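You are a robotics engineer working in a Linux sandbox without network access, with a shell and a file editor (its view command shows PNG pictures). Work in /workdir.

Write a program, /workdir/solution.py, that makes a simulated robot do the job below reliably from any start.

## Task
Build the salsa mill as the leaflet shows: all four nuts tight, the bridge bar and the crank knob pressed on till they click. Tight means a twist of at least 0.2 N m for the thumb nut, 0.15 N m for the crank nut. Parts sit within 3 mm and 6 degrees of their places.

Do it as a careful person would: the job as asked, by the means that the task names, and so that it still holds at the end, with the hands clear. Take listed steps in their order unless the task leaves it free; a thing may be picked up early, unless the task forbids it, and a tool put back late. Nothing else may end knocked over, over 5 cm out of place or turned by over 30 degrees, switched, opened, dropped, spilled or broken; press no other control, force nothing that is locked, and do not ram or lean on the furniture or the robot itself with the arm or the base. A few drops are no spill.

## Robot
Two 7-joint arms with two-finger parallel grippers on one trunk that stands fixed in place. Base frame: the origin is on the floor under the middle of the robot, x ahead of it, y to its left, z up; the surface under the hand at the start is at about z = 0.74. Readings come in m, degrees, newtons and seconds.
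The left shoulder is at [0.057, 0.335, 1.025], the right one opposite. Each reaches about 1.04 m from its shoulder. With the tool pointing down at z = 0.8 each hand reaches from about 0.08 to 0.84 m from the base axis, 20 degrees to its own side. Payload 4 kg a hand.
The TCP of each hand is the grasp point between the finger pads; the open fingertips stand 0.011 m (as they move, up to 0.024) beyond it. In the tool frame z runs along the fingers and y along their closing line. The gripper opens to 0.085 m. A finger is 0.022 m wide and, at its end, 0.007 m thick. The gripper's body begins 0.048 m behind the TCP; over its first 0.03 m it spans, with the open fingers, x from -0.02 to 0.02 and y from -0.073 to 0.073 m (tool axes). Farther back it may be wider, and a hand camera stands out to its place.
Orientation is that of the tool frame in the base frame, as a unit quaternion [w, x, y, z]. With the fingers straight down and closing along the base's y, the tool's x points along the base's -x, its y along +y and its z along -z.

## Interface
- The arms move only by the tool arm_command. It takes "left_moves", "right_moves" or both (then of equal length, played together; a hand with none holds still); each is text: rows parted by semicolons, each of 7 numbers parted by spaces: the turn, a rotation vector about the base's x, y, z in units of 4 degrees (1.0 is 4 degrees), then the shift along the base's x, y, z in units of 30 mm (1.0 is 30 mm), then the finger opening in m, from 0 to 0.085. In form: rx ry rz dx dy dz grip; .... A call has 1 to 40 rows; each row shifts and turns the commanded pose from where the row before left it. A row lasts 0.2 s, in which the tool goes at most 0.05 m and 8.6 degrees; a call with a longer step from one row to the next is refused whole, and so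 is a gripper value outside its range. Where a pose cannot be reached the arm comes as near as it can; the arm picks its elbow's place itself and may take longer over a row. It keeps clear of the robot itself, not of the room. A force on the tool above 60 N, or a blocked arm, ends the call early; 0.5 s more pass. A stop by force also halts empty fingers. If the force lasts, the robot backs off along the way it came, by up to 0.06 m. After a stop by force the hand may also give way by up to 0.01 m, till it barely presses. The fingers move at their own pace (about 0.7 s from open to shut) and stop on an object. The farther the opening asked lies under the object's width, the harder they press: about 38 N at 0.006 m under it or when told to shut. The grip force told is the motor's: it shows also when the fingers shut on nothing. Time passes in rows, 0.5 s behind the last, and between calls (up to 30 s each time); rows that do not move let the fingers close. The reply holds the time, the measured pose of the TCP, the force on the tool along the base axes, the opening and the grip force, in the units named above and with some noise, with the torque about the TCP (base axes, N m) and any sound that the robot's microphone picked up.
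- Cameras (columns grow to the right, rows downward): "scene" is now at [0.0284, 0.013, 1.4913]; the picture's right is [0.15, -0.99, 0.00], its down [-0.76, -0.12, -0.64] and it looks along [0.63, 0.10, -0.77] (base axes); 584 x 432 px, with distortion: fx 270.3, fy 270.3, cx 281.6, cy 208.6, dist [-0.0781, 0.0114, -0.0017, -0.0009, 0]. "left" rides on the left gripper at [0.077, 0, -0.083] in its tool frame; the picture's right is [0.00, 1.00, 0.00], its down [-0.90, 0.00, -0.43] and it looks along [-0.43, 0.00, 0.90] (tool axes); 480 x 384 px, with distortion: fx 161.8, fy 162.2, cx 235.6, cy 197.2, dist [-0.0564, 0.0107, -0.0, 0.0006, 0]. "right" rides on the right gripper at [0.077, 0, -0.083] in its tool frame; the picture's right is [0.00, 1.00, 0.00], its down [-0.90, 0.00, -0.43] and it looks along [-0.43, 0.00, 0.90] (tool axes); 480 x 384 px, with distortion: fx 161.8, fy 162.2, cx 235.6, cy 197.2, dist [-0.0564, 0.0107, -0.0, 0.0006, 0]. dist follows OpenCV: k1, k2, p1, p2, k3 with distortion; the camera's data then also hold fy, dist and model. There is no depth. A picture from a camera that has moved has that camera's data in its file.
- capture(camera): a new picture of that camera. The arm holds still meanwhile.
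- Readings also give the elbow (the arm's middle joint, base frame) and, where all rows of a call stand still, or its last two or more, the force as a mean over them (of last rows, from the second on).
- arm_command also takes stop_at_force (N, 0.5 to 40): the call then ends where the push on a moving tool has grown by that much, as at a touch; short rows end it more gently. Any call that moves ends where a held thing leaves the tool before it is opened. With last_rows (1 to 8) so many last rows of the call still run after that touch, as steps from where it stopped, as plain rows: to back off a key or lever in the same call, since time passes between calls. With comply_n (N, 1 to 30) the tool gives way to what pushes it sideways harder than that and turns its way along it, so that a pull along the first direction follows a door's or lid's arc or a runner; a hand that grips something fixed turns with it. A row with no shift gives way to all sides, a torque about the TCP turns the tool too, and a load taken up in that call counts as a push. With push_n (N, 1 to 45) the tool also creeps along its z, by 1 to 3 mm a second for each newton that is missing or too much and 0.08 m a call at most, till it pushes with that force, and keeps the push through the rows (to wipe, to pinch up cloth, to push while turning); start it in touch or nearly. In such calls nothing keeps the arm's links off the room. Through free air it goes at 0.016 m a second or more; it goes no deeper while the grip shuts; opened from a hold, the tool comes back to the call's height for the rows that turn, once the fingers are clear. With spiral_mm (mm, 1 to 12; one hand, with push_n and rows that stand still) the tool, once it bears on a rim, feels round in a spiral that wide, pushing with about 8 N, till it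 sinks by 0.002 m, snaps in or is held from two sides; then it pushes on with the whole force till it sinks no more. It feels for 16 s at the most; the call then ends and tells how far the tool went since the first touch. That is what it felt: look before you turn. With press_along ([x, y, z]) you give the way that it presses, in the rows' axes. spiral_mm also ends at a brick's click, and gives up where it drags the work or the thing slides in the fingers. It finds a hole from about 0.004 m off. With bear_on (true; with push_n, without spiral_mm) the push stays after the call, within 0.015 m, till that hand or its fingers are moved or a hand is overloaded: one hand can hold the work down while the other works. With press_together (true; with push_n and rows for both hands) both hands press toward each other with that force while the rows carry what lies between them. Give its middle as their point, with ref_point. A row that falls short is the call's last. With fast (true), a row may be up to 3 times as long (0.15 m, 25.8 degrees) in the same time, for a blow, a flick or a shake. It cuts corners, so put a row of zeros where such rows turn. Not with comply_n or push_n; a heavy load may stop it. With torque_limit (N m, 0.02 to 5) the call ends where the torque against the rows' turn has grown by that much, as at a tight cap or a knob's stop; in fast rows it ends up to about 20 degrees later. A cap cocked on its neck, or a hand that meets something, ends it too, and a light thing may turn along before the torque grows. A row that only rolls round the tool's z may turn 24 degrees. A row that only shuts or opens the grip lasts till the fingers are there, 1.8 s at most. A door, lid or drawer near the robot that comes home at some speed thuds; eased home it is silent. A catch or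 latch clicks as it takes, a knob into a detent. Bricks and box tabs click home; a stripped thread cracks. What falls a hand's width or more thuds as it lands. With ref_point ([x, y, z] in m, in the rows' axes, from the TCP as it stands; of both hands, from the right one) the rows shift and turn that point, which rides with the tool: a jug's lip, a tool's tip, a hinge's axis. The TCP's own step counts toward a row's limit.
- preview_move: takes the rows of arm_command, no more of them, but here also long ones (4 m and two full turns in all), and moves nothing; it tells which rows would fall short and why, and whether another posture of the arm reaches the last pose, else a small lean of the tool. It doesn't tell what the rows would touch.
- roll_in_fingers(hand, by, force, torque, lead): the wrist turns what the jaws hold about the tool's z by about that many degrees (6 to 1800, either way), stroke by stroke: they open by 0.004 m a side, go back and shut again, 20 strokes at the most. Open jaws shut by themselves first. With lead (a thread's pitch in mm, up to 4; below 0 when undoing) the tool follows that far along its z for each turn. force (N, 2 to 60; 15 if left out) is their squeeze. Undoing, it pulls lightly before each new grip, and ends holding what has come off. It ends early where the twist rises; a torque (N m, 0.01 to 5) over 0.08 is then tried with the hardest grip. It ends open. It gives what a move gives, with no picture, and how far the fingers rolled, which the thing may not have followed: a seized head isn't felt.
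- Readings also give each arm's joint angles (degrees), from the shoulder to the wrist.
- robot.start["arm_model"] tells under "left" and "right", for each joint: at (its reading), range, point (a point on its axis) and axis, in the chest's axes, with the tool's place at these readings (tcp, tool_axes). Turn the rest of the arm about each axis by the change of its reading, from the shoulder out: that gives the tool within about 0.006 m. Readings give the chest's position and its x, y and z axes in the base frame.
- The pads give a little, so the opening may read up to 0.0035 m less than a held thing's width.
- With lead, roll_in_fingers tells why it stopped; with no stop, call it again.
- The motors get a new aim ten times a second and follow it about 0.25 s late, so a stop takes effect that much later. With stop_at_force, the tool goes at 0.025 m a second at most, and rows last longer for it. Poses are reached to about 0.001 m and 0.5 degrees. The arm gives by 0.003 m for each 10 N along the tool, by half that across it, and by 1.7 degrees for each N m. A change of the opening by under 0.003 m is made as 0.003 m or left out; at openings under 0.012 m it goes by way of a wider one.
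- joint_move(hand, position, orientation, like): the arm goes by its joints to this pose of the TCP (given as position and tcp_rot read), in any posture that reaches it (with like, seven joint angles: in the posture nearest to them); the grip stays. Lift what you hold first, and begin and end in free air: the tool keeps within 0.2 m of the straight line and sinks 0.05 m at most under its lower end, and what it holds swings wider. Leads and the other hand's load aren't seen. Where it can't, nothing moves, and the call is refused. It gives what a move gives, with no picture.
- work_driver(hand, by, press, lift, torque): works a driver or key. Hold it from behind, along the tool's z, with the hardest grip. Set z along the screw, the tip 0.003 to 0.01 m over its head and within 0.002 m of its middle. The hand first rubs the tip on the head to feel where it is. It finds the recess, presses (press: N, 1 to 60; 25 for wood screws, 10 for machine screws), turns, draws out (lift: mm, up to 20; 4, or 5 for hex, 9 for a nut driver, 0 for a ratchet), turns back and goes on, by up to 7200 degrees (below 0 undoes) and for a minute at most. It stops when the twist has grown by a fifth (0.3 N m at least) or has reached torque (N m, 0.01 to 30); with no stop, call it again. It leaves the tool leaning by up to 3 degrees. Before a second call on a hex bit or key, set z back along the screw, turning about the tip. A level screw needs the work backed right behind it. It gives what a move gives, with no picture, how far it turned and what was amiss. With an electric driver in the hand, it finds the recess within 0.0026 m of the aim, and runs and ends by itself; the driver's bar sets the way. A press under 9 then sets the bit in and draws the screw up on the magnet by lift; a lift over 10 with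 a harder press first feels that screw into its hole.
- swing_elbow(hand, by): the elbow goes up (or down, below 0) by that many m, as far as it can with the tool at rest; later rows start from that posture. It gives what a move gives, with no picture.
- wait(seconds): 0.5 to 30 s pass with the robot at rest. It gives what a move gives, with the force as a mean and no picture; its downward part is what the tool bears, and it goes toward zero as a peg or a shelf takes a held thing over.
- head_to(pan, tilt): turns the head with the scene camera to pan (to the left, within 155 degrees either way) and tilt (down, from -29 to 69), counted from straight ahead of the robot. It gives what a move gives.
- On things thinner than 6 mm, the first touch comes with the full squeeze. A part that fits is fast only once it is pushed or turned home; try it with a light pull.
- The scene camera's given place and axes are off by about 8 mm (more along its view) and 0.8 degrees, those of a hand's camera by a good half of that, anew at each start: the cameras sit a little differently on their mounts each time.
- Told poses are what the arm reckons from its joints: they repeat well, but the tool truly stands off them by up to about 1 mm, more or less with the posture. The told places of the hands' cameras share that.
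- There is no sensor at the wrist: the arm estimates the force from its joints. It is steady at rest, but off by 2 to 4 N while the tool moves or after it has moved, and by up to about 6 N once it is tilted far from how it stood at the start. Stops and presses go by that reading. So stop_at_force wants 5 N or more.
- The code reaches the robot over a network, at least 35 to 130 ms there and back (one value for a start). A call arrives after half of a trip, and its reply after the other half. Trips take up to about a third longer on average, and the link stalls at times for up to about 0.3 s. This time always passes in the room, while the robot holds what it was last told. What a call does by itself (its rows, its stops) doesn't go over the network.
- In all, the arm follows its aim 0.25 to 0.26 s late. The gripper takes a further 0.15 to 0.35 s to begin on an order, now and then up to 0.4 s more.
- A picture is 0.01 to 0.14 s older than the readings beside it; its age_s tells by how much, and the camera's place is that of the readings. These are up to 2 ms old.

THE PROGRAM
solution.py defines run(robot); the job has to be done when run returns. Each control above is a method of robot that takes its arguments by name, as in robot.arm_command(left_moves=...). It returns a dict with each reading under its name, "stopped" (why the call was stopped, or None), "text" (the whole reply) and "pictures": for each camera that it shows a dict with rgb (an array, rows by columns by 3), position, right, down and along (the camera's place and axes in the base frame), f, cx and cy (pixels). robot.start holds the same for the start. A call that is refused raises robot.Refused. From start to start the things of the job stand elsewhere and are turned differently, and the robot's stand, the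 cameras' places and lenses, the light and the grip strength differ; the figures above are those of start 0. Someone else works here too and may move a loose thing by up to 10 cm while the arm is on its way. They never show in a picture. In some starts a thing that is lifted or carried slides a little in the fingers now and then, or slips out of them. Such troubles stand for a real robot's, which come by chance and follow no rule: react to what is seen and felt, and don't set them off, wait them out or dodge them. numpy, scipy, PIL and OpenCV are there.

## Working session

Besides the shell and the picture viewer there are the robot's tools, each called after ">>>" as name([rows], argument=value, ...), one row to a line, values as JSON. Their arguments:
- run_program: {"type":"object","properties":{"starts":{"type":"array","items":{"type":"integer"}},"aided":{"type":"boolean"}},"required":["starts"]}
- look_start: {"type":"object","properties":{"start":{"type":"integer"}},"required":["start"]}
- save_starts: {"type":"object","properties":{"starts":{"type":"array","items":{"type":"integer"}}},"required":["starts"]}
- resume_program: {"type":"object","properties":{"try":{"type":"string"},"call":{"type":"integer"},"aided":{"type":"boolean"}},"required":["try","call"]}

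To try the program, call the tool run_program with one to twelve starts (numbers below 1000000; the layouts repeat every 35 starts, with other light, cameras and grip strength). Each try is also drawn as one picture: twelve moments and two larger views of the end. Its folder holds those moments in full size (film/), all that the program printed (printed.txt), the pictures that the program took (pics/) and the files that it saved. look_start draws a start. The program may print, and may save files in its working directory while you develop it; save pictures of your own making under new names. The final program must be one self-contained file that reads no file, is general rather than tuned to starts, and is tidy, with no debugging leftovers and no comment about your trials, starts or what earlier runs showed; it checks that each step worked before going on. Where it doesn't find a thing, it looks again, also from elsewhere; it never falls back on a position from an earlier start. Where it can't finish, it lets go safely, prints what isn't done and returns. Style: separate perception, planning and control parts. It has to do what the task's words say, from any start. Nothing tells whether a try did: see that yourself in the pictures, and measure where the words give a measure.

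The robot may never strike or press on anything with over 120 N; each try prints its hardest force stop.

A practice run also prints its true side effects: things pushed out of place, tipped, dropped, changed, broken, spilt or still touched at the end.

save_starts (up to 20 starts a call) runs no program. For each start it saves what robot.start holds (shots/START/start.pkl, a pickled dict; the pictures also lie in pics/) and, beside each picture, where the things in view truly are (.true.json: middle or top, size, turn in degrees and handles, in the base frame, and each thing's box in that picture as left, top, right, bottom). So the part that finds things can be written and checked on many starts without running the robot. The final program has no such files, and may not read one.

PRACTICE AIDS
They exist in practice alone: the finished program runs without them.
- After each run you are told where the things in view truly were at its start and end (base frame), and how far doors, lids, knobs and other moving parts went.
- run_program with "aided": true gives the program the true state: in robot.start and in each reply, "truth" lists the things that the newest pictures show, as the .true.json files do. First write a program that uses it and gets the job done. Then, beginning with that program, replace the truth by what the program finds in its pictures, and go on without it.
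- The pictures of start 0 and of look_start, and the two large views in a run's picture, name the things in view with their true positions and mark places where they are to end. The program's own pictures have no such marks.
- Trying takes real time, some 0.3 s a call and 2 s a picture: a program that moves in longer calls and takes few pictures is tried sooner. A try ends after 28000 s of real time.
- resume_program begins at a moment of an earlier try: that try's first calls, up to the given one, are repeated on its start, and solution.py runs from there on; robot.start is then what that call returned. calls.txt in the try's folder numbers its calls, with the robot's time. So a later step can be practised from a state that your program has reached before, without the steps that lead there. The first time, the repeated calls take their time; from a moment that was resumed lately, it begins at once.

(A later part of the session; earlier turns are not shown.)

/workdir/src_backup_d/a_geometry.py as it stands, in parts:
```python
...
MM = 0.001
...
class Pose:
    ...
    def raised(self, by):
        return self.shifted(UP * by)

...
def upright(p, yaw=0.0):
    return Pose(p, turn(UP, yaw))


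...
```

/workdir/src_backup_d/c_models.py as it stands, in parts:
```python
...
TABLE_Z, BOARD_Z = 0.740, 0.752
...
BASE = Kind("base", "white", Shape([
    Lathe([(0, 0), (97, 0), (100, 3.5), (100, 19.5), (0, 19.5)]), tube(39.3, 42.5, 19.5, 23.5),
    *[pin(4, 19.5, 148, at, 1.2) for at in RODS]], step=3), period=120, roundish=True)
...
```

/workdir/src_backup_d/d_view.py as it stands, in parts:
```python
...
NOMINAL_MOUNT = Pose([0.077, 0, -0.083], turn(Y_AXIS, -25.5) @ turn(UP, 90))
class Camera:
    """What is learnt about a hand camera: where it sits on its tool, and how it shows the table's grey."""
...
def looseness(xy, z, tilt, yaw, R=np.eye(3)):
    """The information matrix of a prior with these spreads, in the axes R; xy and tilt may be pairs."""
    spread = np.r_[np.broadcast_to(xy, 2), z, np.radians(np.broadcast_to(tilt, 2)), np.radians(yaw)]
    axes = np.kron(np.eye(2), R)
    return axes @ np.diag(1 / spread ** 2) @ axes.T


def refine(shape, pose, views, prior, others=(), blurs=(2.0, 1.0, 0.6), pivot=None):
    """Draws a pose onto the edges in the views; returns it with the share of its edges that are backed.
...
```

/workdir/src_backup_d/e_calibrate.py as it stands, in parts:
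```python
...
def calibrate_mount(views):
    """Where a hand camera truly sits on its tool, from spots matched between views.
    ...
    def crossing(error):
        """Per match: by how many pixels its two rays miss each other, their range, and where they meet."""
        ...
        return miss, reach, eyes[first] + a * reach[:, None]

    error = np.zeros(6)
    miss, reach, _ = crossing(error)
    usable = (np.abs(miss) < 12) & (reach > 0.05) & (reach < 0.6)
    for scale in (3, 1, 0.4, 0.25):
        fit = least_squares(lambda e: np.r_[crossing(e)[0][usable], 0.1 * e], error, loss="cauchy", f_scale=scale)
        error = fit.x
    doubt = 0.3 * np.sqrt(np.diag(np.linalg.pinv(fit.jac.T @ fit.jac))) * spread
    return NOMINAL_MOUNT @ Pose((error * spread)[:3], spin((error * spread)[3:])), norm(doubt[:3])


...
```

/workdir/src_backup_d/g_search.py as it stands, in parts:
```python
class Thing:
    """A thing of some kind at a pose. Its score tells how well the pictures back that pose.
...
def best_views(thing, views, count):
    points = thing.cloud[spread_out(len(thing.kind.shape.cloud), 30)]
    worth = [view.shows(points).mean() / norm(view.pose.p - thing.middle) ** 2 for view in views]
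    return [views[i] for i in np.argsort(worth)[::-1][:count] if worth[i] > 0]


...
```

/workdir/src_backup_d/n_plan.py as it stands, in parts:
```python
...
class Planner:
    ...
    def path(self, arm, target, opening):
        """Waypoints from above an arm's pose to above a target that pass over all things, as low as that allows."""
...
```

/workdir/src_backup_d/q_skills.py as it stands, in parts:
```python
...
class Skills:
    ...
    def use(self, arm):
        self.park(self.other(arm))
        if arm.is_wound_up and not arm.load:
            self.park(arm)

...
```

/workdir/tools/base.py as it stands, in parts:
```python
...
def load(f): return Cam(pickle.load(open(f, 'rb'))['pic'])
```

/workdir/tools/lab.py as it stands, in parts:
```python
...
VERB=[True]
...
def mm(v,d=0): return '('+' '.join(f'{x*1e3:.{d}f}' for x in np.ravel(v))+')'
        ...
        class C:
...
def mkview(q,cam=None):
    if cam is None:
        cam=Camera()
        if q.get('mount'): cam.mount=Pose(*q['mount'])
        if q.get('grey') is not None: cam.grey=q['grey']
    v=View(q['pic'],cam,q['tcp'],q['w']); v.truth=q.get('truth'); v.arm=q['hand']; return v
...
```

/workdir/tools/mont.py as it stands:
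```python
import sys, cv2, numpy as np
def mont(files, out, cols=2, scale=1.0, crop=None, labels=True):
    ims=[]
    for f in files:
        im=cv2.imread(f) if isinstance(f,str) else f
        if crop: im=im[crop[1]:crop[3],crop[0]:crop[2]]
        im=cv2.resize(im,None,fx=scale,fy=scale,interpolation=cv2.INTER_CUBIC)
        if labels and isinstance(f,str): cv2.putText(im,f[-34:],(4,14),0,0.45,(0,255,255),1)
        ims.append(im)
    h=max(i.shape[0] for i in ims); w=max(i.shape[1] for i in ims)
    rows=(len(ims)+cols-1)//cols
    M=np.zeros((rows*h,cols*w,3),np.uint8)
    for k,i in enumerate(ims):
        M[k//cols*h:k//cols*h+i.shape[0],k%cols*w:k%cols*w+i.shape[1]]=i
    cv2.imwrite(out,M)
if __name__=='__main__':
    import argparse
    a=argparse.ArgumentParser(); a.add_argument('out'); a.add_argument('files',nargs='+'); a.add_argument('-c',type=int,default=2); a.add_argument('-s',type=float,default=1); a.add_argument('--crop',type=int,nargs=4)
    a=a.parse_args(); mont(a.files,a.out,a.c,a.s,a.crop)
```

```bash
cd /workdir; grep -H "mount " runs/02[0-3]_*/trace.txt | sed 's/runs.//; s/.trace.txt:== #[0-9]* \[[0-9/]*\]//' | paste - - ; for s in 11 20; do n=$(grep -n "push=20 bear" runs/023_start$s/trace.txt | head -1 | cut -d: -f1); tail -n +$((n-2)) runs/023_start$s/trace.txt | head -18 | cut -c1-200; done
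```

```text
020_start1 mount left (0.94) 9	020_start1 mount right (1.01) 9
020_start12 mount left (1.40) 9	020_start12 mount right (0.92) 9
020_start18 mount left (1.39) 9	020_start18 mount right (0.92) 9
020_start3 mount left (1.24) 9	020_start3 mount right (0.81) 9
020_start5 mount left (1.89) 9	020_start5 mount right (0.92) 9
020_start6 mount left (1.06) 9	020_start6 mount right (1.38) 9
021_start11 mount left (1.07) 9	021_start11 mount right (1.09) 9
021_start11/trace.txt:#879 t=2446 l arm_17 push=20 torq=0.12 p=(546.4 99.5 954.3) F=[-4.6, 2.0, 0.0] Tz=-0.3 w=27.2 q=[29, 35, 6, 75, -4, 70, -43] ['stopped in row 8 (left hand): the torque grew by the amount asked; the commanded pose is now the measured one']	021_start11/trace.txt:#913 t=2519 l arm_17 push=20 torq=0.12 p=(546.9 99.5 954.5) F=[-2.5, 1.6, 0.8] Tz=-0.2 w=27.6 q=[28, 35, 6, 75, -3, 70, -43] ['stopped in row 8 (left hand): the torque grew by the amount asked; the commanded pose is now the measured one']
021_start11/trace.txt:#947 t=2592 l arm_17 push=20 torq=0.12 p=(544.6 98.2 954.4) F=[-0.2, 1.3, -0.7] Tz=-0.08 w=27.9 q=[29, 35, 6, 75, -4, 70, -44] ['stopped in row 8 (left hand): the torque grew by the amount asked; the commanded pose is now the measured one']	021_start11/trace.txt:#1011 t=2815 l arm_17 push=20 torq=0.12 p=(545.3 99.1 960.6) F=[-3.1, 1.2, -0.9] Tz=-0.26 w=26.8 q=[21, 34, -7, 75, 4, 70, -48] ['stopped in row 8 (left hand): the torque grew by the amount asked; the commanded pose is now the measured one']
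021_start11/trace.txt:#1045 t=2888 l arm_17 push=20 torq=0.12 p=(542.7 98.0 959.6) F=[-2.1, 2.5, -0.1] Tz=-0.04 w=26.8 q=[24, 34, -4, 76, 3, 70, -53] ['stopped in row 7 (left hand): the torque grew by the amount asked; the commanded pose is now the measured one']	021_start11/trace.txt:#1079 t=2966 l arm_17 push=20 torq=0.12 p=(543.5 98.6 958.1) F=[-0.9, 0.3, 1.2] Tz=-0.06 w=27.2 q=[24, 34, -2, 76, 2, 70, -50] ['stopped in row 8 (left hand): the torque grew by the amount asked; the commanded pose is now the measured one']
021_start11/trace.txt:#1142 t=3187 l arm_17 push=20 torq=0.12 p=(545.2 98.4 959.4) F=[-1.7, 1.1, -0.9] Tz=-0.05 w=27.2 q=[29, 34, 6, 75, -4, 70, -44] ['stopped in row 8 (left hand): the torque grew by the amount asked; the commanded pose is now the measured one']	021_start11/trace.txt:#1176 t=3261 l arm_17 push=20 torq=0.12 p=(546.2 99.6 955.3) F=[-3.5, 0.7, -0.7] Tz=-0.21 w=27.2 q=[29, 35, 6, 75, -4, 70, -44] ['stopped in row 8 (left hand): the torque grew by the amount asked; the commanded pose is now the measured one']
021_start11/trace.txt:#1210 t=3337 l arm_17 push=20 torq=0.12 p=(548.9 100.1 954.3) F=[0.2, 1.7, -0.6] Tz=-0.13 w=26.8 q=[28, 35, 5, 75, -3, 70, -40] ['stopped in row 9 (left hand): the torque grew by the amount asked; the commanded pose is now the measured one']	021_start12 mount left (1.50) 9
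021_start12 mount right (0.97) 9	021_start13 mount left (1.72) 9
021_start13 mount right (1.05) 9	021_start13/trace.txt:#887 t=2486 r arm_17 push=20 torq=0.12 p=(565.6 64.9 960.1) F=[-2.2, 2.1, 0.3] Tz=-0.21 w=27.5 q=[32, 52, -17, 43, 13, 86, 52] ['stopped in row 8 (right hand): the torque grew by the amount asked; the commanded pose is now the measured one']
021_start13/trace.txt:#951 t=2684 r arm_17 push=20 torq=0.12 p=(566.0 65.9 960.2) F=[-0.6, -0.4, 0.9] Tz=-0.14 w=27.2 q=[34, 51, -11, 43, 8, 86, 27] ['stopped in row 12 (right hand): the torque grew by the amount asked; the commanded pose is now the measured one']	021_start13/trace.txt:#1031 t=2923 r arm_17 push=20 torq=0.12 p=(565.4 64.7 960.6) F=[0.3, 1.5, 0.8] Tz=-0.33 w=27.2 q=[36, 50, -7, 45, 6, 84, -1] ['stopped in row 8 (right hand): the torque grew by the amount asked; the commanded pose is now the measured one']
021_start13/trace.txt:#1065 t=2994 r arm_17 push=20 torq=0.12 p=(566.2 66.2 959.7) F=[-0.4, 0.4, 1.0] Tz=-0.24 w=27.2 q=[32, 52, -17, 42, 14, 87, 54] ['stopped in row 8 (right hand): the torque grew by the amount asked; the commanded pose is now the measured one']	021_start13/trace.txt:#1099 t=3067 r arm_17 push=20 torq=0.12 p=(566.1 68.3 954.4) F=[-1.8, 2.9, 2.8] Tz=-0.11 w=27.5 q=[32, 52, -18, 43, 14, 85, 56] ['stopped in row 8 (right hand): the torque grew by the amount asked; the commanded pose is now the measured one']
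021_start18 mount left (1.35) 9	021_start18 mount right (0.97) 9
021_start2 mount left (1.37) 9	021_start2 mount right (0.76) 9
021_start2/trace.txt:#720 t=2183 r arm_17 push=20 torq=0.12 p=(442.1 91.4 960.8) F=[0.1, -0.4, -1.1] Tz=0.08 w=27.6 q=[36, 41, -24, 66, 16, 76, 43] ['stopped in row 7 (right hand): the torque grew by the amount asked; the commanded pose is now the measured one']	021_start2/trace.txt:#783 t=2372 r arm_17 push=20 torq=0.12 p=(442.4 93.6 959.3) F=[0.4, 1.3, -0.3] Tz=-0.1 w=27.1 q=[41, 40, -14, 66, 10, 75, 9] ['stopped in row 13 (right hand): the torque grew by the amount asked; the commanded pose is now the measured one']
021_start2/trace.txt:#846 t=2559 r arm_17 push=20 torq=0.12 p=(442.9 91.8 961.0) F=[-0.8, -2.0, -1.4] Tz=-0.1 w=28.1 q=[40, 40, -15, 66, 10, 75, 11] ['stopped in row 12 (right hand): the torque grew by the amount asked; the commanded pose is now the measured one']	022_start11 mount left (1.09) 9
022_start11 mount right (1.12) 9	022_start11/trace.txt:#836 t=2396 l arm_24 push=20 torq=0.12 p=(541.0 97.6 962.7) F=[-2.8, 1.6, -0.5] Tz=-0.28 w=27.2 q=[30, 34, 7, 76, -4, 70, -47] ['stopped in row 8 (left hand): the torque grew by the amount asked; the commanded pose is now the measured one']
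022_start11/trace.txt:#903 t=2566 l arm_24 push=20 torq=0.12 p=(542.6 97.9 960.6) F=[-3.9, 2.5, 1.1] Tz=-0.27 w=27.2 q=[30, 34, 7, 75, -4, 70, -46] ['stopped in row 8 (left hand): the torque grew by the amount asked; the commanded pose is now the measured one']	022_start11/trace.txt:#968 t=2716 l arm_24 push=20 torq=0.12 p=(541.7 98.6 959.6) F=[-2.0, 1.0, -0.4] Tz=-0.13 w=26.8 q=[29, 34, 5, 75, -3, 71, -42] ['stopped in row 8 (left hand): the torque grew by the amount asked; the commanded pose is now the measured one']
022_start11/trace.txt:#1035 t=2893 l arm_24 push=20 torq=0.12 p=(542.1 98.0 960.7) F=[-1.2, 1.4, -0.8] Tz=-0.11 w=27.2 q=[29, 34, 6, 75, -3, 70, -44] ['stopped in row 8 (left hand): the torque grew by the amount asked; the commanded pose is now the measured one']	022_start12 mount left (1.47) 9
022_start12 mount right (0.93) 9	022_start12/trace.txt:#856 t=2386 r arm_24 push=20 torq=0.12 p=(550.5 86.3 959.3) F=[-1.0, -0.5, 0.8] Tz=-0.13 w=27.2 q=[38, 51, -6, 44, 5, 85, -7] ['stopped in row 16 (right hand): the torque grew by the amount asked; the commanded pose is now the measured one']
022_start37 mount left (1.56) 9	022_start37 mount right (0.88) 9
022_start45 mount left (1.55) 9	022_start45 mount right (0.82) 9
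022_start45/trace.txt:#764 t=2181 l arm_24 push=20 torq=0.12 p=(528.4 39.2 960.8) F=[-0.7, -1.0, -0.8] Tz=0.08 w=28.0 q=[36, 36, 8, 71, -4, 72, -54] ['stopped in row 7 (left hand): the torque grew by the amount asked; the commanded pose is now the measured one']	022_start45/trace.txt:#829 t=2333 l arm_24 push=20 torq=0.12 p=(528.5 38.4 960.7) F=[-1.8, -0.4, -0.8] Tz=0.03 w=28.0 q=[28, 36, -7, 71, 4, 72, -3] ['stopped in row 15 (left hand): the torque grew by the amount asked; the commanded pose is now the measured one']
022_start48 mount left (1.85) 9	022_start48 mount right (1.16) 9
022_start48/trace.txt:#837 t=2453 r arm_24 push=20 torq=0.12 p=(576.8 48.2 961.9) F=[-2.0, -1.9, 1.3] Tz=0.28 w=27.6 q=[32, 51, -12, 44, 9, 85, 17] ['stopped in row 11 (right hand): the torque grew by the amount asked; the commanded pose is now the measured one']	022_start48/trace.txt:#905 t=2627 r arm_24 push=20 torq=0.12 p=(577.4 45.8 959.4) F=[0.8, -1.0, -0.3] Tz=0.22 w=27.3 q=[35, 50, -2, 45, 2, 84, -29] ['stopped in row 18 (right hand): the torque grew by the amount asked; the commanded pose is now the measured one']
022_start48/trace.txt:#975 t=2820 r arm_24 push=20 torq=0.12 p=(576.7 46.4 960.7) F=[3.6, -2.8, 1.5] Tz=0.15 w=27.3 q=[30, 51, -16, 44, 12, 86, 42] ['stopped in row 8 (right hand): the torque grew by the amount asked; the commanded pose is now the measured one']	022_start49 mount left (1.37) 9
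022_start49 mount right (1.12) 9	022_start49/trace.txt:#830 t=2282 l arm_24 push=20 torq=0.12 p=(572.5 -6.0 961.6) F=[1.8, -1.4, -0.9] Tz=-0.09 w=28.1 q=[30, 46, -7, 54, 5, 80, 11] ['stopped in row 17 (left hand): the torque grew by the amount asked; the commanded pose is now the measured one']
023_start11 mount left (1.01) 9	023_start11 mount right (1.10) 9
023_start11/trace.txt:#786 t=2342 l arm_24 push=20 torq=0.26 p=(528.4 94.7 941.7) F=[-5.2, 1.8, -1.2] Tz=-0.03 w=0.0 q=[30, 35, 6, 78, -4, 69, -44] ['stopped in row 8 (left hand): the torque grew by the amount asked; the commanded pose is now the measured one']	023_start20 mount left (1.48) 9
023_start20 mount right (0.99) 9	023_start20/trace.txt:#902 t=2550 r arm_24 push=20 torq=0.26 p=(534.6 91.6 945.0) F=[-1.3, 0.8, 0.9] Tz=-0.08 w=26.9 q=[36, 50, -14, 50, 12, 80, 28] ['stopped in row 11 (right hand): the torque grew by the amount asked; the commanded pose is now the measured one']
023_start21 mount left (1.11) 9	023_start21 mount right (1.29) 9
023_start22 mount left (1.41) 9	023_start22 mount right (0.90) 9
023_start22/trace.txt:#832 t=2464 r arm_24 push=20 torq=0.26 p=(564.6 39.7 942.7) F=[-0.1, -1.9, -1.4] Tz=-0.06 w=26.8 q=[32, 48, -12, 52, 9, 79, 15] ['stopped in row 12 (right hand): the torque grew by the amount asked; the commanded pose is now the measured one']	023_start22/trace.txt:#905 t=2668 r arm_24 push=20 torq=0.26 p=(564.5 43.0 944.3) F=[-0.9, 0.7, -0.6] Tz=0.02 w=26.8 q=[33, 49, -10, 50, 9, 81, 14] ['stopped in row 13 (right hand): the torque grew by the amount asked; the commanded pose is now the measured one']
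023_start22/trace.txt:#978 t=2878 r arm_24 push=20 torq=0.26 p=(565.4 41.4 942.9) F=[-0.7, 0.2, -0.8] Tz=-0.06 w=27.6 q=[32, 49, -13, 50, 10, 81, 24] ['stopped in row 11 (right hand): the torque grew by the amount asked; the commanded pose is now the measured one']	023_start22/trace.txt:#1051 t=3087 r arm_24 push=20 torq=0.26 p=(565.9 39.7 943.1) F=[-3.4, 0.2, -2.1] Tz=0.05 w=26.8 q=[31, 49, -14, 51, 11, 81, 29] ['stopped in row 11 (right hand): the torque grew by the amount asked; the commanded pose is now the measured one']
023_start23 mount left (1.04) 9	023_start23 mount right (1.47) 9
023_start23/trace.txt:#856 t=2490 r arm_24 push=20 torq=0.26 p=(552.5 118.7 945.1) F=[-0.1, -0.9, 0.5] Tz=0.17 w=27.8 q=[39, 57, -13, 35, 12, 89, 42] ['stopped in row 9 (right hand): the torque grew by the amount asked; the commanded pose is now the measured one']	023_start23/trace.txt:#930 t=2705 r arm_24 push=20 torq=0.26 p=(552.5 117.5 946.2) F=[0.6, -0.1, 2.2] Tz=0.02 w=27.4 q=[39, 56, -13, 36, 12, 88, 42] ['stopped in row 9 (right hand): the torque grew by the amount asked; the commanded pose is now the measured one']
023_start23/trace.txt:#1003 t=2920 r arm_24 push=20 torq=0.26 p=(552.2 115.6 945.9) F=[0.5, -2.1, 0.5] Tz=0.08 w=27.4 q=[39, 56, -12, 35, 11, 88, 40] ['stopped in row 10 (right hand): the torque grew by the amount asked; the commanded pose is now the measured one']	023_start23/trace.txt:#1073 t=3157 r arm_24 push=20 torq=0.26 p=(556.4 116.8 961.2) F=[1.1, -1.3, 1.2] Tz=-0.19 w=27.4 q=[41, 56, -2, 32, 2, 91, 25] ['stopped in row 12 (right hand): the torque grew by the amount asked; the commanded pose is now the measured one']
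023_start24 mount left (1.68) 9	023_start24 mount right (1.39) 9
023_start46 mount left (1.00) 9	023_start46 mount right (1.23) 9
023_start46/trace.txt:#752 t=2153 l arm_24 push=20 torq=0.26 p=(545.0 95.8 940.3) F=[3.3, 1.2, -0.2] Tz=0.03 w=0.0 q=[19, 36, -10, 76, 5, 68, 12] ['stopped in row 18 (left hand): the torque grew by the amount asked; the commanded pose is now the measured one']	
#777 t=2310 l arm_10  p=(541.9 97.4 961.9) F=[-0.3, 1.1, 0.7] Tz=-0.17 w=37.6 q=[32, 34, 11, 74, -6, 72, -56] 
#778 t=2312 l arm_1  p=(541.9 97.4 961.8) F=[-0.1, 0.9, 0.6] Tz=-0.18 w=27.9 q=[32, 34, 11, 75, -6, 72, -56] 
#779 t=2317 l arm_24 push=20 bear=True p=(542.4 97.5 961.6) F=[-4.4, 3.0, 20.5] Tz=-0.14 w=27.9 q=[32, 34, 11, 75, -6, 71, -56] 
#780 t=2318 r arm_2  p=(561.1 27.3 951.0) F=[0.2, -1.2, 0.9] Tz=0.08 w=10.4 q=[24, 49, 24, 78, -74, 84, -54] 
#781 t=2326 l arm_24 push=20 torq=0.26 p=(542.8 97.9 958.4) F=[-3.6, 4.2, 19.3] Tz=-0.01 w=27.2 q=[14, 36, -21, 74, 13, 71, 59] 
#782 t=2327 l arm_1  p=(542.7 98.1 958.5) F=[-0.2, 0.6, -0.8] Tz=-0.12 w=38.0 q=[14, 36, -21, 74, 13, 71, 59] 
#783 t=2332 l arm_19  p=(528.6 88.5 949.6) F=[-20.3, -7.6, 3.4] Tz=-0.43 w=38.7 q=[32, 34, 9, 77, -7, 70, -55] 
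#784 t=2334 l arm_1  p=(531.3 91.5 950.0) F=[-14.5, -6.0, 3.3] Tz=-0.2 w=0.0 q=[32, 35, 10, 76, -7, 71, -56] 
#785 t=2339 l arm_24 push=20 bear=True p=(530.0 92.3 943.0) F=[-23.0, -2.4, 19.8] Tz=-0.3 w=0.0 q=[32, 35, 10, 77, -7, 69, -56] 
#786 t=2342 l arm_24 push=20 torq=0.26 p=(528.4 94.7 941.7) F=[-5.2, 1.8, -1.2] Tz=-0.03 w=0.0 q=[30, 35, 6, 78, -4, 69, -44] ['stopped in row 8 (left hand): the torque grew by the amount asked; the c
#787 t=2344 l arm_1  p=(525.4 95.5 939.6) F=[-6.7, 1.1, -3.5] Tz=-0.18 w=37.6 q=[30, 35, 6, 78, -4, 69, -44] 
#788 t=2345 l wait1 seco=0.5 p=(525.4 95.5 939.6) F=[-6.7, 1.0, -3.7] Tz=-0.17 w=37.6 q=[30, 35, 6, 78, -4, 69, -44] 
#789 pic l
== #789 [4509/167] X reseat 6.2 c8 r13 rel-5 n175 -> c14 r14 rel0 n55
#790 t=2347 l arm_8 stop=12 p=(532.0 98.1 953.1) F=[-2.9, 0.7, -1.6] Tz=-0.02 w=37.6 q=[25, 35, -2, 76, 0, 71, -15] ["stopped in row 6 (left hand): the force on the tool changed by as much as was aske
#791 t=2350 l roll1 by=720 lead=1.0 torq=0.26 p=(529.8 99.8 953.3) F=[-2.8, -0.1, -2.5] Tz=-0.17 w=0.0 q=[25, 34, -2, 77, 0, 70, -15] ['fingers rolled: 0.0', 'strokes: 0', 'stopped: the jaws are shut,
#792 t=2351 l arm_1  p=(528.8 100.2 954.1) F=[-4.0, 3.3, -0.4] Tz=-0.08 w=38.0 q=[25, 34, -2, 77, 0, 71, -16] 
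#793 t=2354 l arm_10 stop=20 p=(530.3 99.9 993.6) F=[-0.1, 0.6, -1.8] Tz=-0.21 w=38.0 q=[25, 32, -2, 72, 0, 77, -15] 
#893 t=2519 r arm_10  p=(534.6 92.4 960.9) F=[-2.3, 1.0, -0.1] Tz=0.03 w=37.8 q=[34, 52, -22, 44, 17, 86, 61] 
#894 t=2521 r arm_1  p=(535.4 92.7 961.4) F=[-0.1, 2.4, 0.0] Tz=-0.02 w=27.3 q=[34, 52, -22, 44, 17, 86, 61] 
#895 t=2526 r arm_24 push=20 bear=True p=(535.3 92.7 961.3) F=[-2.8, -0.8, 19.8] Tz=0.01 w=27.3 q=[34, 51, -22, 45, 17, 86, 61] 
#896 t=2527 l arm_2  p=(537.1 166.4 950.5) F=[1.1, 0.7, 3.4] Tz=-0.09 w=10.5 q=[-11, 40, 0, 95, -57, 74, -46] 
#897 t=2534 r arm_24 push=20 torq=0.26 p=(535.5 93.5 960.4) F=[-2.0, -1.2, 19.2] Tz=0.02 w=27.3 q=[43, 49, 4, 46, -3, 84, -60] 
#898 t=2535 r arm_1  p=(536.0 94.0 960.6) F=[-2.0, -0.6, -0.5] Tz=0.06 w=37.8 q=[43, 49, 4, 46, -3, 84, -60] 
#899 t=2540 r arm_19  p=(532.6 90.1 944.2) F=[-1.1, 1.0, -0.3] Tz=-0.11 w=37.8 q=[34, 51, -22, 49, 17, 82, 60] 
#900 t=2541 r arm_1  p=(536.2 90.5 945.4) F=[4.5, 4.0, 0.3] Tz=-0.51 w=27.7 q=[34, 51, -22, 48, 17, 82, 59] 
#901 t=2547 r arm_24 push=20 bear=True p=(536.8 90.4 945.0) F=[1.6, -0.7, 19.5] Tz=-0.45 w=27.7 q=[34, 51, -22, 49, 17, 82, 59] 
#902 t=2550 r arm_24 push=20 torq=0.26 p=(534.6 91.6 945.0) F=[-1.3, 0.8, 0.9] Tz=-0.08 w=26.9 q=[36, 50, -14, 50, 12, 80, 28] ['stopped in row 11 (right hand): the torque grew by the amount asked; th
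#903 t=2551 r arm_1  p=(534.5 91.7 945.0) F=[-1.7, 1.1, 0.1] Tz=-0.16 w=37.4 q=[36, 50, -15, 50, 12, 80, 28] 
#904 t=2552 r wait1 seco=0.5 p=(534.6 91.6 945.0) F=[-1.7, 1.0, 0.3] Tz=-0.16 w=37.4 q=[36, 50, -15, 50, 12, 80, 28] 
#905 pic r
== #905 [4688/179] X reseat 5.8 c-5 r0 rel-5 n68 -> c-1 r1 rel-2 n-92
#906 t=2554 r arm_6 stop=12 p=(535.0 92.5 960.1) F=[-2.3, 0.7, -0.7] Tz=-0.05 w=37.4 q=[39, 51, -8, 44, 6, 86, 1] 
#907 t=2570 r roll1 by=720 lead=1.0 torq=0.26 p=(536.2 92.6 960.3) F=[-1.8, 1.8, -1.8] Tz=-0.06 w=41.3 q=[42, 50, 2, 45, -2, 85, -49] ['fingers rolled: 98.0', 'strokes: 3', 'stopped: the twist at the 
#908 t=2573 r arm_9 stop=12 p=(534.1 92.5 960.7) F=[-2.1, 0.0, -0.2] Tz=-0.04 w=41.3 q=[39, 50, -8, 45, 6, 85, 1] 
#909 t=2585 r roll1 by=720 lead=1.0 torq=0.26 p=(533.8 93.0 961.2) F=[-2.5, 0.0, 0.7] Tz=0.05 w=41.3 q=[40, 50, -6, 45, 5, 85, -9] ['fingers rolled: 2.0', 'strokes: 2', 'stopped: the twist at the wris
```

```bash
cd /workdir; cat tools/lab.py | head -70; ls runs/023_start24/v | head -24 | tr '\n' ' '; df -h . | tail -1
```

```text
import sys, glob, pickle, os
sys.path.insert(0,'/workdir/tools')
_src=''.join(open(f).read() for f in sorted(glob.glob('/workdir/src/*.py')))
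exec(compile(_src,'/workdir/build_src.py','exec')); open('/workdir/build_src.py','w').write(_src)
from mont import mont
VERB=[True]
def note(*a):
    if VERB[0]: print(*a)
def mm(v,d=0): return '('+' '.join(f'{x*1e3:.{d}f}' for x in np.ravel(v))+')'
np.set_printoptions(precision=4, suppress=True, linewidth=170)
def q2R(q): return Rotation.from_quat([q[1], q[2], q[3], q[0]]).as_matrix()
def overlay(view,items,size=460,pad=1.12,gain=1.15,draw=True,centre=None,half=None,label=None):
    if centre is None:
        uv=np.vstack([view.project(p.apply(s.cloud)) for s,p in items[:1]]); uv=uv[uv[:,0]>-500]
        if not len(uv): uv=np.array([[0,0],[480,384]])
        centre=(uv.min(0)+uv.max(0))/2; half=min(max((uv.max(0)-uv.min(0)).max()/2*pad+3,12),260)
    k=size/2/half
    M=np.array([[k,0,size/2-k*centre[0]],[0,k,size/2-k*centre[1]]])
    im=cv2.convertScaleAbs(cv2.warpAffine(view.rgb[:,:,::-1],M,(size,size),flags=cv2.INTER_CUBIC),alpha=gain)
    for s,p in (items if draw else []):
        P,_,_,o=s.edges(p.local(view.pose.p)); P=p.apply(P); ok=view.shows(P,[(a,b) for a,b in items if b is not p])
        for q,oo in zip(view.project(P[ok])@M[:,:2].T+M[:,2],o[ok]):
            cv2.circle(im,(int(q[0]*8),int(q[1]*8)),8,(0,255,0) if oo else (255,200,0),-1,cv2.LINE_AA,3)
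    cv2.putText(im,label or getattr(view,'name',''),(4,16),0,0.55,(255,0,255),2)
    return im
def fit_circle(views,shape,pose,r,z,at=(0,0),fixz=False):
    out=[]
    for blur in (1.5,1.0,0.6,0.5):
        A=[];O=[];S=[]
        class C:
            middle=np.zeros(3)
            def edges(s,eye):
                P,o=Lathe([(0,0),(1,0),(0,1)],at).ring(r*MM,z*MM,1*MM)
                ok=shape.first_hit(eye,P-eye)>1-0.003/np.linalg.norm(eye-P,axis=1)
                return P[ok],np.cross(UP,o)[ok],o[ok],np.ones(ok.sum(),bool)
        e=Edges(C(),pose,views,2.5*blur+1)
        if e.count<10: return '(-)'
        o=pose.local(e.points)-[at[0]*MM,at[1]*MM,0]; o[:,2]=0; o=unit(o)@pose.R.T
        J=np.c_[(e.motion[:,:3]*o).sum(1),e.motion[:,:3]@pose.axis]*MM; x=np.zeros(2)
        for it in range(8):
            w=e.strengths*np.exp(-0.5*((e.offsets-(J@x)[:,None])/blur)**2); w/=w.sum(1,keepdims=True)+0.25
            x=np.linalg.solve((J*w.sum(1)[:,None]).T@J+np.diag([1e-3,1e6 if fixz else 1e-1]),J.T@(w*e.offsets).sum(1))
        r+=x[0]; z+=x[1]
    return f'({r:.1f},{z:.1f}|{w.sum(1).mean():.2f})'
def mkview(q,cam=None):
    if cam is None:
        cam=Camera()
        if q.get('mount'): cam.mount=Pose(*q['mount'])
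        if q.get('grey') is not None: cam.grey=q['grey']
    v=View(q['pic'],cam,q['tcp'],q['w']); v.truth=q.get('truth'); v.arm=q['hand']; return v
def LV(run,n):
    v=mkview(pickle.load(open(sorted(glob.glob(f'/workdir/runs/{run}*/v/{n:04d}.pkl'),key=len)[0],'rb'))); v.name=f'{run[:3]}:{n}'; return v
def raw(v,s=1.0,gain=1.15):
    im=cv2.convertScaleAbs(cv2.resize(v.rgb[:,:,::-1],None,fx=s,fy=s,interpolation=cv2.INTER_CUBIC),alpha=gain); cv2.putText(im,getattr(v,'name',''),(4,16),0,0.55,(255,0,255),2); return im
def show(ims,cols=3,out='m'):
    mont(ims,f'/workdir/view/{out}.png',cols)
NAMES={'mill base':'base','catch bowl':'bowl','mill leg':'leg','carrier ring':'ring','hopper':'hopper','sieve disc':'sieve','paddle rotor':'rotor','coil spring':'spring','crank arm':'crank','thumb nut':'thumb nut','bridge bar':'bar','crank nut':'crank nut','crank knob':'knob'}
def data(s):
    D=pickle.load(open('/workdir/tools/data.pkl','rb'))[s]; V=[]; C={h:Camera() for h in ('left','right')}
    for f in sorted(glob.glob(f"/workdir/runs/{D['run']}/v/*.pkl")):
        q=pickle.load(open(f,'rb'))
        if q['hand']!='scene':
            v=mkview(q,C[q['hand']]); v.name=f"{s}:{int(f[-8:-4])}"; V.append(v)
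    for h in C: C[h].mount=Pose(*D[h]); C[h].grey=table_grey([v for v in V if v.arm==h])
    return V,[dict(t,kind=NAMES[t['name']]) for t in D['truth'] if t['name'] in NAMES]
def survey_only(V):
    return [v for h in ('left','right') for v in [v for v in V if v.arm==h][:-5]]
STARTS=[0,1,2,3,4,5,6,7,11,13,14,15,16,17,18,19]
def tpose(t):
    off={'ring':(0,-.011),'crank':(-.032,0)}.get(t['kind'],(0,0))
0005.pkl 0008.pkl 0011.pkl 0014.pkl 0017.pkl 0020.pkl 0023.pkl 0026.pkl 0029.pkl 0033.pkl 0036.pkl 0039.pkl 0042.pkl 0045.pkl 0048.pkl 0051.pkl 0054.pkl 0057.pkl 0061.pkl 0065.pkl 0069.pkl 0073.pkl 0076.pkl 0080.pkl /dev/vda        252G  7.7G   74G  10% /
```

```bash
cd /workdir; cat > /tmp/cal.py <<'E'
import sys; sys.path.insert(0,'/workdir/tools')
from lab import *
VERB[0]=False
import matplotlib; matplotlib.use('Agg')
E
python3 -c "import matplotlib" ; cat > /tmp/cal.py <<'E'
import sys; sys.path.insert(0,'/workdir/tools')
from lab import *
VERB[0]=False
def survey(run):
    out={'left':[], 'right':[]}; C={h:Camera() for h in out}
    for f in sorted(glob.glob(f'/workdir/runs/{run}/v/*.pkl'))[:18]:
        q=pickle.load(open(f,'rb'))
        if q['things']: break
        out[q['hand']].append(mkview(q,C[q['hand']]))
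    return out,C
def basez(views, truth):
    t=[t for t in truth if t['name']=='mill base'][0]
    p=upright([*t['middle'][:2],TABLE_Z],t['yaw'])
    V=best_views(Thing(BASE,p),views,5)
    f=max((refine(BASE.shape,p.raised(dz*MM),V,looseness(4*MM,4*MM,0.01,2),(),(3,2,1,0.6)) for dz in (-4,0,4)),key=lambda f:f[1])
    return (f[0].p-p.p)/MM,f[1]
if __name__=='__main__':
  for run in sorted(glob.glob('/workdir/runs/02[1-3]_*')):
    run=os.path.basename(run); V,C=survey(run); o=[]
    for h in V:
        C[h].mount,d=calibrate_mount(V[h])
        tr=[t for v in V[h] for t in v.truth]
        e,s=basez(V[h],tr)
        o.append(f"{h[0]} doubt {d*1e3:.1f} mount {mm(C[h].mount.p-NOMINAL_MOUNT.p,1)} base {e.round(1)} {s:.2f}")
    print(run,*o,flush=True)
E
OMP_NUM_THREADS=1 python3 /tmp/cal.py 2>&1 | tail -22
```

```text
Traceback (most recent call last):
  File "/tmp/cal.py", line 23, in <module>
    e,s=basez(V[h],tr)
        ~~~~~^^^^^^^^^
  File "/tmp/cal.py", line 13, in basez
    p=upright([*t['middle'][:2],TABLE_Z],t['yaw'])
                ~^^^^^^^^^^
KeyError: 'middle'Traceback (most recent call last):
  File "<string>", line 1, in <module>
    import matplotlib
ModuleNotFoundError: No module named 'matplotlib'
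```

```bash
cd /workdir; python3 -c "
import pickle; q=pickle.load(open('runs/023_start24/v/0020.pkl','rb')); print(q['truth'][0])"; sed -n 70,90p tools/lab.py
```

```text
{'name': 'mill base', 'centre': [0.704, 0.103, 0.814], 'size': [0.2, 0.2, 0.148], 'yaw': -84.0, 'tilt': 0, 'foot_top_z': [0.74, 0.888]}
    off={'ring':(0,-.011),'crank':(-.032,0)}.get(t['kind'],(0,0))
    return upright([*t['centre'][:2], t['foot_top_z'][0]], t['yaw'])@Pose([off[0], off[1], 0])
KINDS={k.name:k for k in PARTS}; SHAPES={k.name:k.shape for k in PARTS}
ALL={k.name:k for k in PARTS+[LEAFLET]+list(BOARDS.values())}
def LS(run,n):
    """view + believed scene (+ load) at a picture"""
    q=pickle.load(open(sorted(glob.glob(f'/workdir/runs/{run}*/v/{n:04d}.pkl'),key=len)[0],'rb')); v=mkview(q); v.name=f'{run}:{n}'
    S=Scene(); S.low,S.high=q['bounds']; S.things=[Thing(ALL[a],Pose(p,R)) for a,p,R,h in q['things']]
    for t,(a,p,R,h) in zip(S.things,q['things']): t.host=None if h is None else S.things[h]
    L=None
    if q['load']:
        i,p,R,pin_,w=q['load']; L=Load.__new__(Load); L.thing,L.hold,L.pinched,L.width=S.things[i],Pose(p,R),pin_,w; L.thing.pose=v.tool@L.hold
    return v,S,L
```

```bash
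cd /workdir; sed -i "s/t\['middle'\]/t['centre']/" /tmp/cal.py; OMP_NUM_THREADS=1 python3 /tmp/cal.py 2>&1 | tail -22
```

```text
021_start11 l doubt 1.1 mount (2.2 1.0 0.7) base [-0.5 -0.2 -0. ] 0.70 r doubt 1.1 mount (-2.1 0.9 5.8) base [ 0.3  1.5 -4.8] 0.68
021_start12 l doubt 1.5 mount (0.8 2.6 -9.2) base [ 0.3  0.  -1.2] 0.74 r doubt 1.0 mount (3.9 0.9 -5.5) base [ 0.1  0.2 -0.2] 0.74
021_start13 l doubt 1.7 mount (-5.1 1.2 4.5) base [-0.9  0.2 -1.3] 0.71 r doubt 1.0 mount (6.5 1.6 1.7) base [ 1.1  0.9 -1.3] 0.74
021_start18 l doubt 1.3 mount (-7.0 -0.1 6.1) base [ 0.1 -0.6 -1.2] 0.73 r doubt 1.0 mount (-0.1 -1.7 -1.9) base [-0.2 -1.7 -1.1] 0.66
021_start2 l doubt 1.4 mount (-3.5 0.8 2.2) base [ 1.  -0.5  0.3] 0.64 r doubt 0.8 mount (-3.2 -5.6 0.0) base [-0.6 -0.3  0.7] 0.67
022_start11 l doubt 1.1 mount (1.7 0.5 -0.0) base [-0.6  0.3  1. ] 0.66 r doubt 1.1 mount (-2.0 0.9 6.1) base [ 0.3  1.4 -5. ] 0.67
022_start12 l doubt 1.5 mount (0.5 2.8 -8.4) base [ 0.3 -0.2 -1.9] 0.72 r doubt 0.9 mount (3.6 0.7 -5.1) base [ 0.2  0.3 -0.6] 0.74
022_start37 l doubt 1.6 mount (-3.8 0.4 -8.1) base [ 0.4 -0.9 -0. ] 0.62 r doubt 0.9 mount (-9.1 -0.6 7.3) base [-0.7  0.4 -1.5] 0.69
022_start45 l doubt 1.6 mount (-2.8 0.4 -2.9) base [ 0.2  0.5 -1.6] 0.65 r doubt 0.8 mount (-2.5 -1.1 9.2) base [0.8 1.1 0.6] 0.68
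022_start48 l doubt 1.8 mount (7.2 0.2 -9.7) base [ 0.  -1.1  1.2] 0.73 r doubt 1.2 mount (-4.8 -0.4 11.5) base [ 1.3  0.4 -0.1] 0.72
022_start49 l doubt 1.4 mount (3.3 0.2 -1.5) base [-0.2  0.1  0.1] 0.72 r doubt 1.1 mount (-1.6 3.5 1.4) base [0.1 0.3 0.8] 0.64
023_start11 l doubt 1.0 mount (1.6 0.6 0.3) base [-0.6 -0.   0.3] 0.69 r doubt 1.1 mount (-2.8 0.9 5.4) base [ 0.   1.1 -4.4] 0.69
023_start20 l doubt 1.5 mount (-3.2 -2.3 5.3) base [ 0.  -0.1 -1.8] 0.67 r doubt 1.0 mount (-7.1 1.9 0.5) base [ 0.4  1.4 -1.5] 0.72
023_start21 l doubt 1.1 mount (1.1 3.1 -5.0) base [-0.3  0.2 -1.7] 0.68 r doubt 1.3 mount (-3.9 3.7 5.4) base [-0.5  0.4  0.5] 0.74
023_start22 l doubt 1.4 mount (-1.8 -3.3 2.4) base [ 1.1 -0.3 -1.8] 0.77 r doubt 0.9 mount (3.9 -0.7 -9.9) base [ 0.5  0.6 -1. ] 0.71
023_start23 l doubt 1.0 mount (0.9 -0.9 -6.5) base [-1.5  0.9 -0.3] 0.71 r doubt 1.5 mount (-4.3 4.1 10.3) base [ 0.5  0.5 -1.4] 0.71
023_start24 l doubt 1.7 mount (-5.9 1.4 19.6) base [ 1.8 -0.7 -5.6] 0.65 r doubt 1.4 mount (-3.1 3.3 6.3) base [ 0.5  0.5 -1.7] 0.74
023_start46 l doubt 1.0 mount (-5.8 -0.6 3.3) base [ 0.3 -0.4 -0.1] 0.68 r doubt 1.2 mount (-4.8 2.1 -0.4) base [ 0.6 -0.9  0. ] 0.60
```

```bash
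cd /workdir; cat > /tmp/cal2.py <<'E'
exec(open('/tmp/cal.py').read().split("if __name__")[0])
import inspect,re
src=open('/workdir/src/e_calibrate.py').read().replace("    doubt = 0.3","    global LAST; LAST=(crossing(error),usable,matches)\n    doubt = 0.3")
exec(src)
for run in ('023_start24','023_start11','023_start46','023_start22','022_start48'):
    V,C=survey(run)
    for h in V:
        calibrate_mount(V[h]); (miss,reach,P),u,m=LAST; ok=u&(abs(miss)<0.6)
        hist,_=np.histogram(P[ok,2]*1e3,np.arange(728,790,2))
        print(run,h[0],len(m),ok.sum(),' '.join(f'{x:2d}' for x in hist))
print(' '*24,' '.join(f'{x%100:2d}' for x in np.arange(729,789,2)))
E
OMP_NUM_THREADS=1 python3 /tmp/cal2.py 2>&1 | tail -22
```

```text
023_start24 l 475 66  0  0  0  1  6  1  0  5  3  7  1  3  5  5  6  4  1  1  0  1  1  0  0  0  1  0  1  4  1  0
023_start24 r 533 127  0  0  0  1  0  0  2  4  0  2  4  9  8  5  5  3  6  6  0  0  2  7  5  3  5  0  3  0  3  8
023_start11 l 409 161  0  0  0  0  0  1  0  0  1  0  0  5  3  8  8  5  4  6 16  5  3  1  3  2  6  6  5  4  8  6
023_start11 r 580 175  0  0  0  0  0  1  0  1  2  5  5  7  3  4  9  3  2  0  4  4  5 10 10  6  9  2  5  3  1  4
023_start46 l 410 180  0  0  0  0  0  1  1  1  3  3  4  4  3  7  6  7 10  5 12  6  1  3  4  1  5  4  8  5 14  5
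023_start46 r 496 181  0  0  0  1  0  0  1  1  0  0  1  7  3  7  5  2 12  6  6  3  3  3  2  3  5  7  6  5  4  5
023_start22 l 407 73  0  0  0  0  2  0  0  3  3  1  3  3  6 12  4 12  2  1  0  0  0  3  2  2  1  2  0  2  0  0
023_start22 r 739 264  0  0  0  0  0  0  0  0  2  3  1  9 13 27  9 10 20 10  3  4  2  4 14  4  2  9  4  9  9  9
022_start48 l 634 105  0  0  0  0  0  0  0  1  5  1  3  4  7  4  6  3  9  8  2  3  1  1  0  3  4  2  0  1  1  6
022_start48 r 482 161  0  0  1  0  0  1  0  1  0  0  0  4  9  6  7 17 12  8  3  4  1  3 13  9  7  2  4  6  5  8
                         29 31 33 35 37 39 41 43 45 47 49 51 53 55 57 59 61 63 65 67 69 71 73 75 77 79 81 83 85 87
```

```bash
cd /workdir; cat src/g_search.py
```

```text
class Thing:
    """A thing of some kind at a pose. Its score tells how well the pictures back that pose.

    Once it is built in, its host is the thing that it sits on; `clicked` tells whether it has snapped onto that.
    `misses` counts how often in a row the fingers have not got hold of it.
    """

    def __init__(self, kind, pose, score=1.0):
        self.kind, self.pose, self.score = kind, pose, score
        self.host, self.clicked, self.misses = None, False, 0

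    @property
    def middle(self):
        return self.pose.apply(self.kind.shape.middle)

    @property
    def cloud(self):
        return self.pose.apply(self.kind.shape.cloud)

    def near(self, other, gap=0.0):
        return norm(self.middle - other.middle) < self.kind.shape.radius + other.kind.shape.radius + gap

    def clashes(self, other):
        """Whether this thing would be in the other one, have its very edges, or lie behind the leaflet."""
        if other.kind.tone == "wood" or not self.near(other):
            return False
        if other.kind is LEAFLET:
            x, y, z = other.pose.local(self.cloud).T
            depth = (x - 0.58 * z)[np.abs(y) < 0.25]
            return len(depth) > 0 and (depth.max() > 0.008 or depth.mean() > -0.008)
        edges = self.pose.apply(self.kind.shape.points)
        return np.isfinite(cKDTree(other.cloud).query(edges, distance_upper_bound=3.5 * MM)[0]).mean() > 0.35

    def rest_error(self, rest):
        """The least turn that brings this direction of the thing, or one alike to it, straight up."""
        up = self.pose.R[2]
        if self.kind.either_end and up[2] < 0:
            rest = -rest
        period = self.kind.period or 1e-6
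        rest = turn(UP, round((azimuth(up) - azimuth(rest)) / period) * period) @ rest
        return shortest_turn(self.pose.R @ rest, UP)

    def at_rest(self):
        """The nearest pose in which it would rest flat."""
        return self.pose.turned(min(map(self.rest_error, self.kind.rests), key=turn_angle), self.middle)


def blockers(thing, things):
    """The (shape, pose) pairs that may hide some of a thing."""
    return [(other.kind.shape, other.pose) for other in things
            if other is not thing and other.kind.tone != "wood" and other.near(thing, 0.1)]


def best_views(thing, views, count):
    points = thing.cloud[spread_out(len(thing.kind.shape.cloud), 30)]
    worth = [view.shows(points).mean() / norm(view.pose.p - thing.middle) ** 2 for view in views]
    return [views[i] for i in np.argsort(worth)[::-1][:count] if worth[i] > 0]


def backing(shape, pose, views, others):
    """How well the views back a rough pose."""
    edges = Edges(shape, pose, views, 4, others)
    return edges.support(1.5).mean() if edges.count else 0


def slid_to_fit(shape, pose, views, others):
    """A pose, slid along its x to where the views back the ends and holes of a slender shape as well as its sides."""
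    return max((pose @ Pose(X_AXIS * shift * MM) for shift in range(-24, 25, 2)),
               key=lambda slid: backing(shape, slid, views, others))


def tone_share(thing, views, others):
    """The share of a thing's visible surface that has its kind's tone."""
    shape, (middle, spread) = thing.kind.shape, TONES[thing.kind.tone]
    points = shape.cloud[spread_out(len(shape.cloud), 300)]
    alike = [np.zeros(1)]
    for view in views:
        eye = thing.pose.local(view.pose.p)
        facing = thing.pose.apply(points[shape.first_hit(eye, points - eye) > 0.998])
        pixels = view.project(facing[view.shows(facing, others)])
        if len(pixels):
            tones = view.tones(sample(view.rgb, pixels[None]))[0]
            alike.append(norm((tones - middle) / spread, axis=1) < 2.5)
    return np.concatenate(alike).mean()


def fit_thing(kind, pose, views, known, any_yaw=False):
    """The thing that the views show near a pose; one that all but rests flat is taken to rest flat."""
    thing = Thing(kind, pose)
    views, others = best_views(thing, views, 5), blockers(thing, known)
    prior = looseness(5 * MM, 4 * MM, 12, 12)
    if any_yaw:
        thing.pose, _ = refine(kind.shape, pose, views, prior, others, blurs=(2.5, 1.2))
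        thing.pose = max((thing.pose @ upright((0, 0, 0), yaw) for yaw in np.arange(0, kind.period, 5)),
                         key=lambda turned: backing(kind.shape, turned, views[:3], others))
    if kind.slender:
        thing.pose, _ = refine(kind.shape, pose, views, looseness(5 * MM, MM, 0.5, 12), others, blurs=(3, 2, 1.2))
        thing.pose = slid_to_fit(kind.shape, thing.pose, views[:3], others)
    thing.pose, thing.score = refine(kind.shape, thing.pose, views, prior, others, blurs=(3.0, 2.0, 1.2, 0.8, 0.6))
    flat = thing.at_rest()
    if norm(flat.apply(kind.shape.cloud) - thing.cloud, axis=1).max() < 2.5 * MM:
        thing.pose, thing.score = refine(kind.shape, flat, views, looseness(2 * MM, 2 * MM, 0.05, 3), others, (0.8, 0.6))
    thing.score *= min(1, 0.4 + tone_share(thing, views[:3], others))
    thing.score *= 1 if turn_angle(thing.rest_error(kind.rests[0])) < 15 else 0.9
    return thing


def leaning(kind):
    """Directions of a thing that point up when it leans on a board's edge or a peg."""
    most = min(np.degrees(np.arctan2(BOARD_Z - TABLE_Z, kind.shape.radius)), 45)
    ups = {}
    for rest in kind.rests[:2 if kind.shape.radius < 0.06 else 1]:
        for angle, about in itertools.product((most / 2, most), range(0, 360, 45) if kind.period else (90, 270)):
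            up = shortest_turn(UP, rest) @ turn(heading(about), angle) @ UP
            ups[tuple(up) if kind.period else round(angle_between(up, UP))] = up
    return list(ups.values())


class Search:
    """A search for things within a box of space, in some views, beside the things that are known."""

    PLAUSIBLE = 0.38

    def __init__(self, views, low, high, known=(), ruled_out=()):
        self.views, self.low, self.high = views, np.array(low), np.array(high)
        self.known, self.ruled_out = list(known), ruled_out

    def layers(self):
        return Layers(self.views, self.low, self.high)

    def free_cells(self):
        """The cells within the box that no known thing takes up."""
        layers = self.layers
        taken = np.zeros(layers.size[[2, 0, 1]], bool)
        for thing in self.known:
            cells = np.round((thing.cloud - layers.low) / layers.CELL).astype(int)
            x, y, z = cells[((cells >= 0) & (cells < layers.size)).all(1)].T
            for rise, dx, dy in itertools.product((0,) if thing.kind.tone == "wood" else (-1, 0, 1), (-1, 0), (-1, 0)):
                taken[np.clip(z + rise, 0, len(taken) - 1), x + dx, y + dy] = True
        inside = [(self.low[i] <= layers.ticks[i]) & (layers.ticks[i] <= self.high[i]) for i in (0, 1)]
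        return (~taken & inside[0][:, None] & inside[1]).ravel()

    def guesses(self, kind, ups, highest, count, yaws=None):
        """The most promising poses for a thing that rests with one of these directions up."""
        matches, free = [], self.free_cells() if ups else None
        for up in ups:
            span = 360 if abs(up[2]) < 0.9999 else 0 if kind.roundish else kind.period
            step = np.clip(np.degrees(5 * MM / kind.shape.radius), 3, 20) * (8 if kind.roundish else 1)
            matches += self.layers.matches(kind, up, yaws or np.arange(0, max(span, 1), step), highest, free)
        picked = []
        for score, pose in sorted(matches, key=lambda match: -match[0]):
            if len(picked) == count or score < 0.12:
                break
            guess = Thing(kind, pose, score)
            twins = [other for other in picked if norm((other.middle - guess.middle)[:2]) < kind.shape.radius * 0.7]
            if len(twins) < 3 and all(angle_between(other.pose.axis, pose.axis) > 25
                                      or abs(other.middle[2] - guess.middle[2]) > 7 * MM for other in twins):
                picked.append(guess)
        return [guess.pose for guess in picked]

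    def nudged(self, kind, pose):
        """The most promising poses for a thing that has been pushed a little way from this one."""
        thing = Thing(kind, pose)
        views, others = best_views(thing, self.views, 2), blockers(thing, self.known)
        poses = [pose.shifted(np.array([x, y, 0]) * MM) for x, y in itertools.product(range(-28, 29, 4), repeat=2)]
        return heapq.nlargest(4, poses, key=lambda shifted: backing(kind.shape, shifted, views, others))

    def seeds(self, kind, count, expected, highest):
        """Yields lists of poses to try: where things are expected, near there, and resting in ever less usual ways."""
        yield list(expected)
        nudged = [seed for pose in expected for seed in self.nudged(kind, pose)]
        yield nudged + self.guesses(kind, kind.rests[:1], highest, 3 * count + 3)
        for ups in (kind.rests[1:], leaning(kind)):
            yield self.guesses(kind, ups, highest, 3 * count + 3)

    def is_new(self, thing, found):
        return (thing.score > self.PLAUSIBLE and thing.cloud[:, 2].min() > TABLE_Z - 6 * MM
                and not any(map(thing.clashes, self.known + found))
                and not any(other.kind is thing.kind and norm(other.middle - thing.middle) < 0.012
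                            for other in self.ruled_out))

    def find(self, kind, count=1, expected=(), highest=BOARD_Z + 0.014):
        """Up to count things of a kind; the search ends as soon as it is sure of them."""
        fits = [fit_thing(kind, pose, self.views, self.known) for pose in expected if kind.roundish]
        sure = 0.5 if kind.shape.radius > 0.04 else 0.64

        def is_unmoved(fit):
            return any(norm(fit.pose.p - pose.p) < 5 * MM and angle_between(fit.pose.axis, pose.axis) < 6
                       for pose in expected)

        def fits_from(poses):
            return [fit_thing(kind, pose, self.views, self.known, kind.roundish) for pose in poses]

        def best():
            picked = []
            for thing in sorted(fits, key=lambda fit: -fit.score * (1.1 if is_unmoved(fit) else 1)):
                if len(picked) < count and self.is_new(thing, picked):
                    picked.append(thing)
            return picked

        for stage, seeds in enumerate(self.seeds(kind, count, expected, highest)):
            fits += fits_from(seeds)
            fits += fits_from([thing.at_rest() for thing in best()])
            found = best()
            if len(found) == count and found[-1].score > sure and (stage or all(map(is_unmoved, found))):
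                break
        note("find", kind.name, len(fits), [(round(t.score, 2), mm(t.middle), round(t.pose.tilt)) for t in sorted(fits, key=lambda fit: -fit.score)[:count + 1]], len(found))  #DEV
        self.known += found
        return found
```

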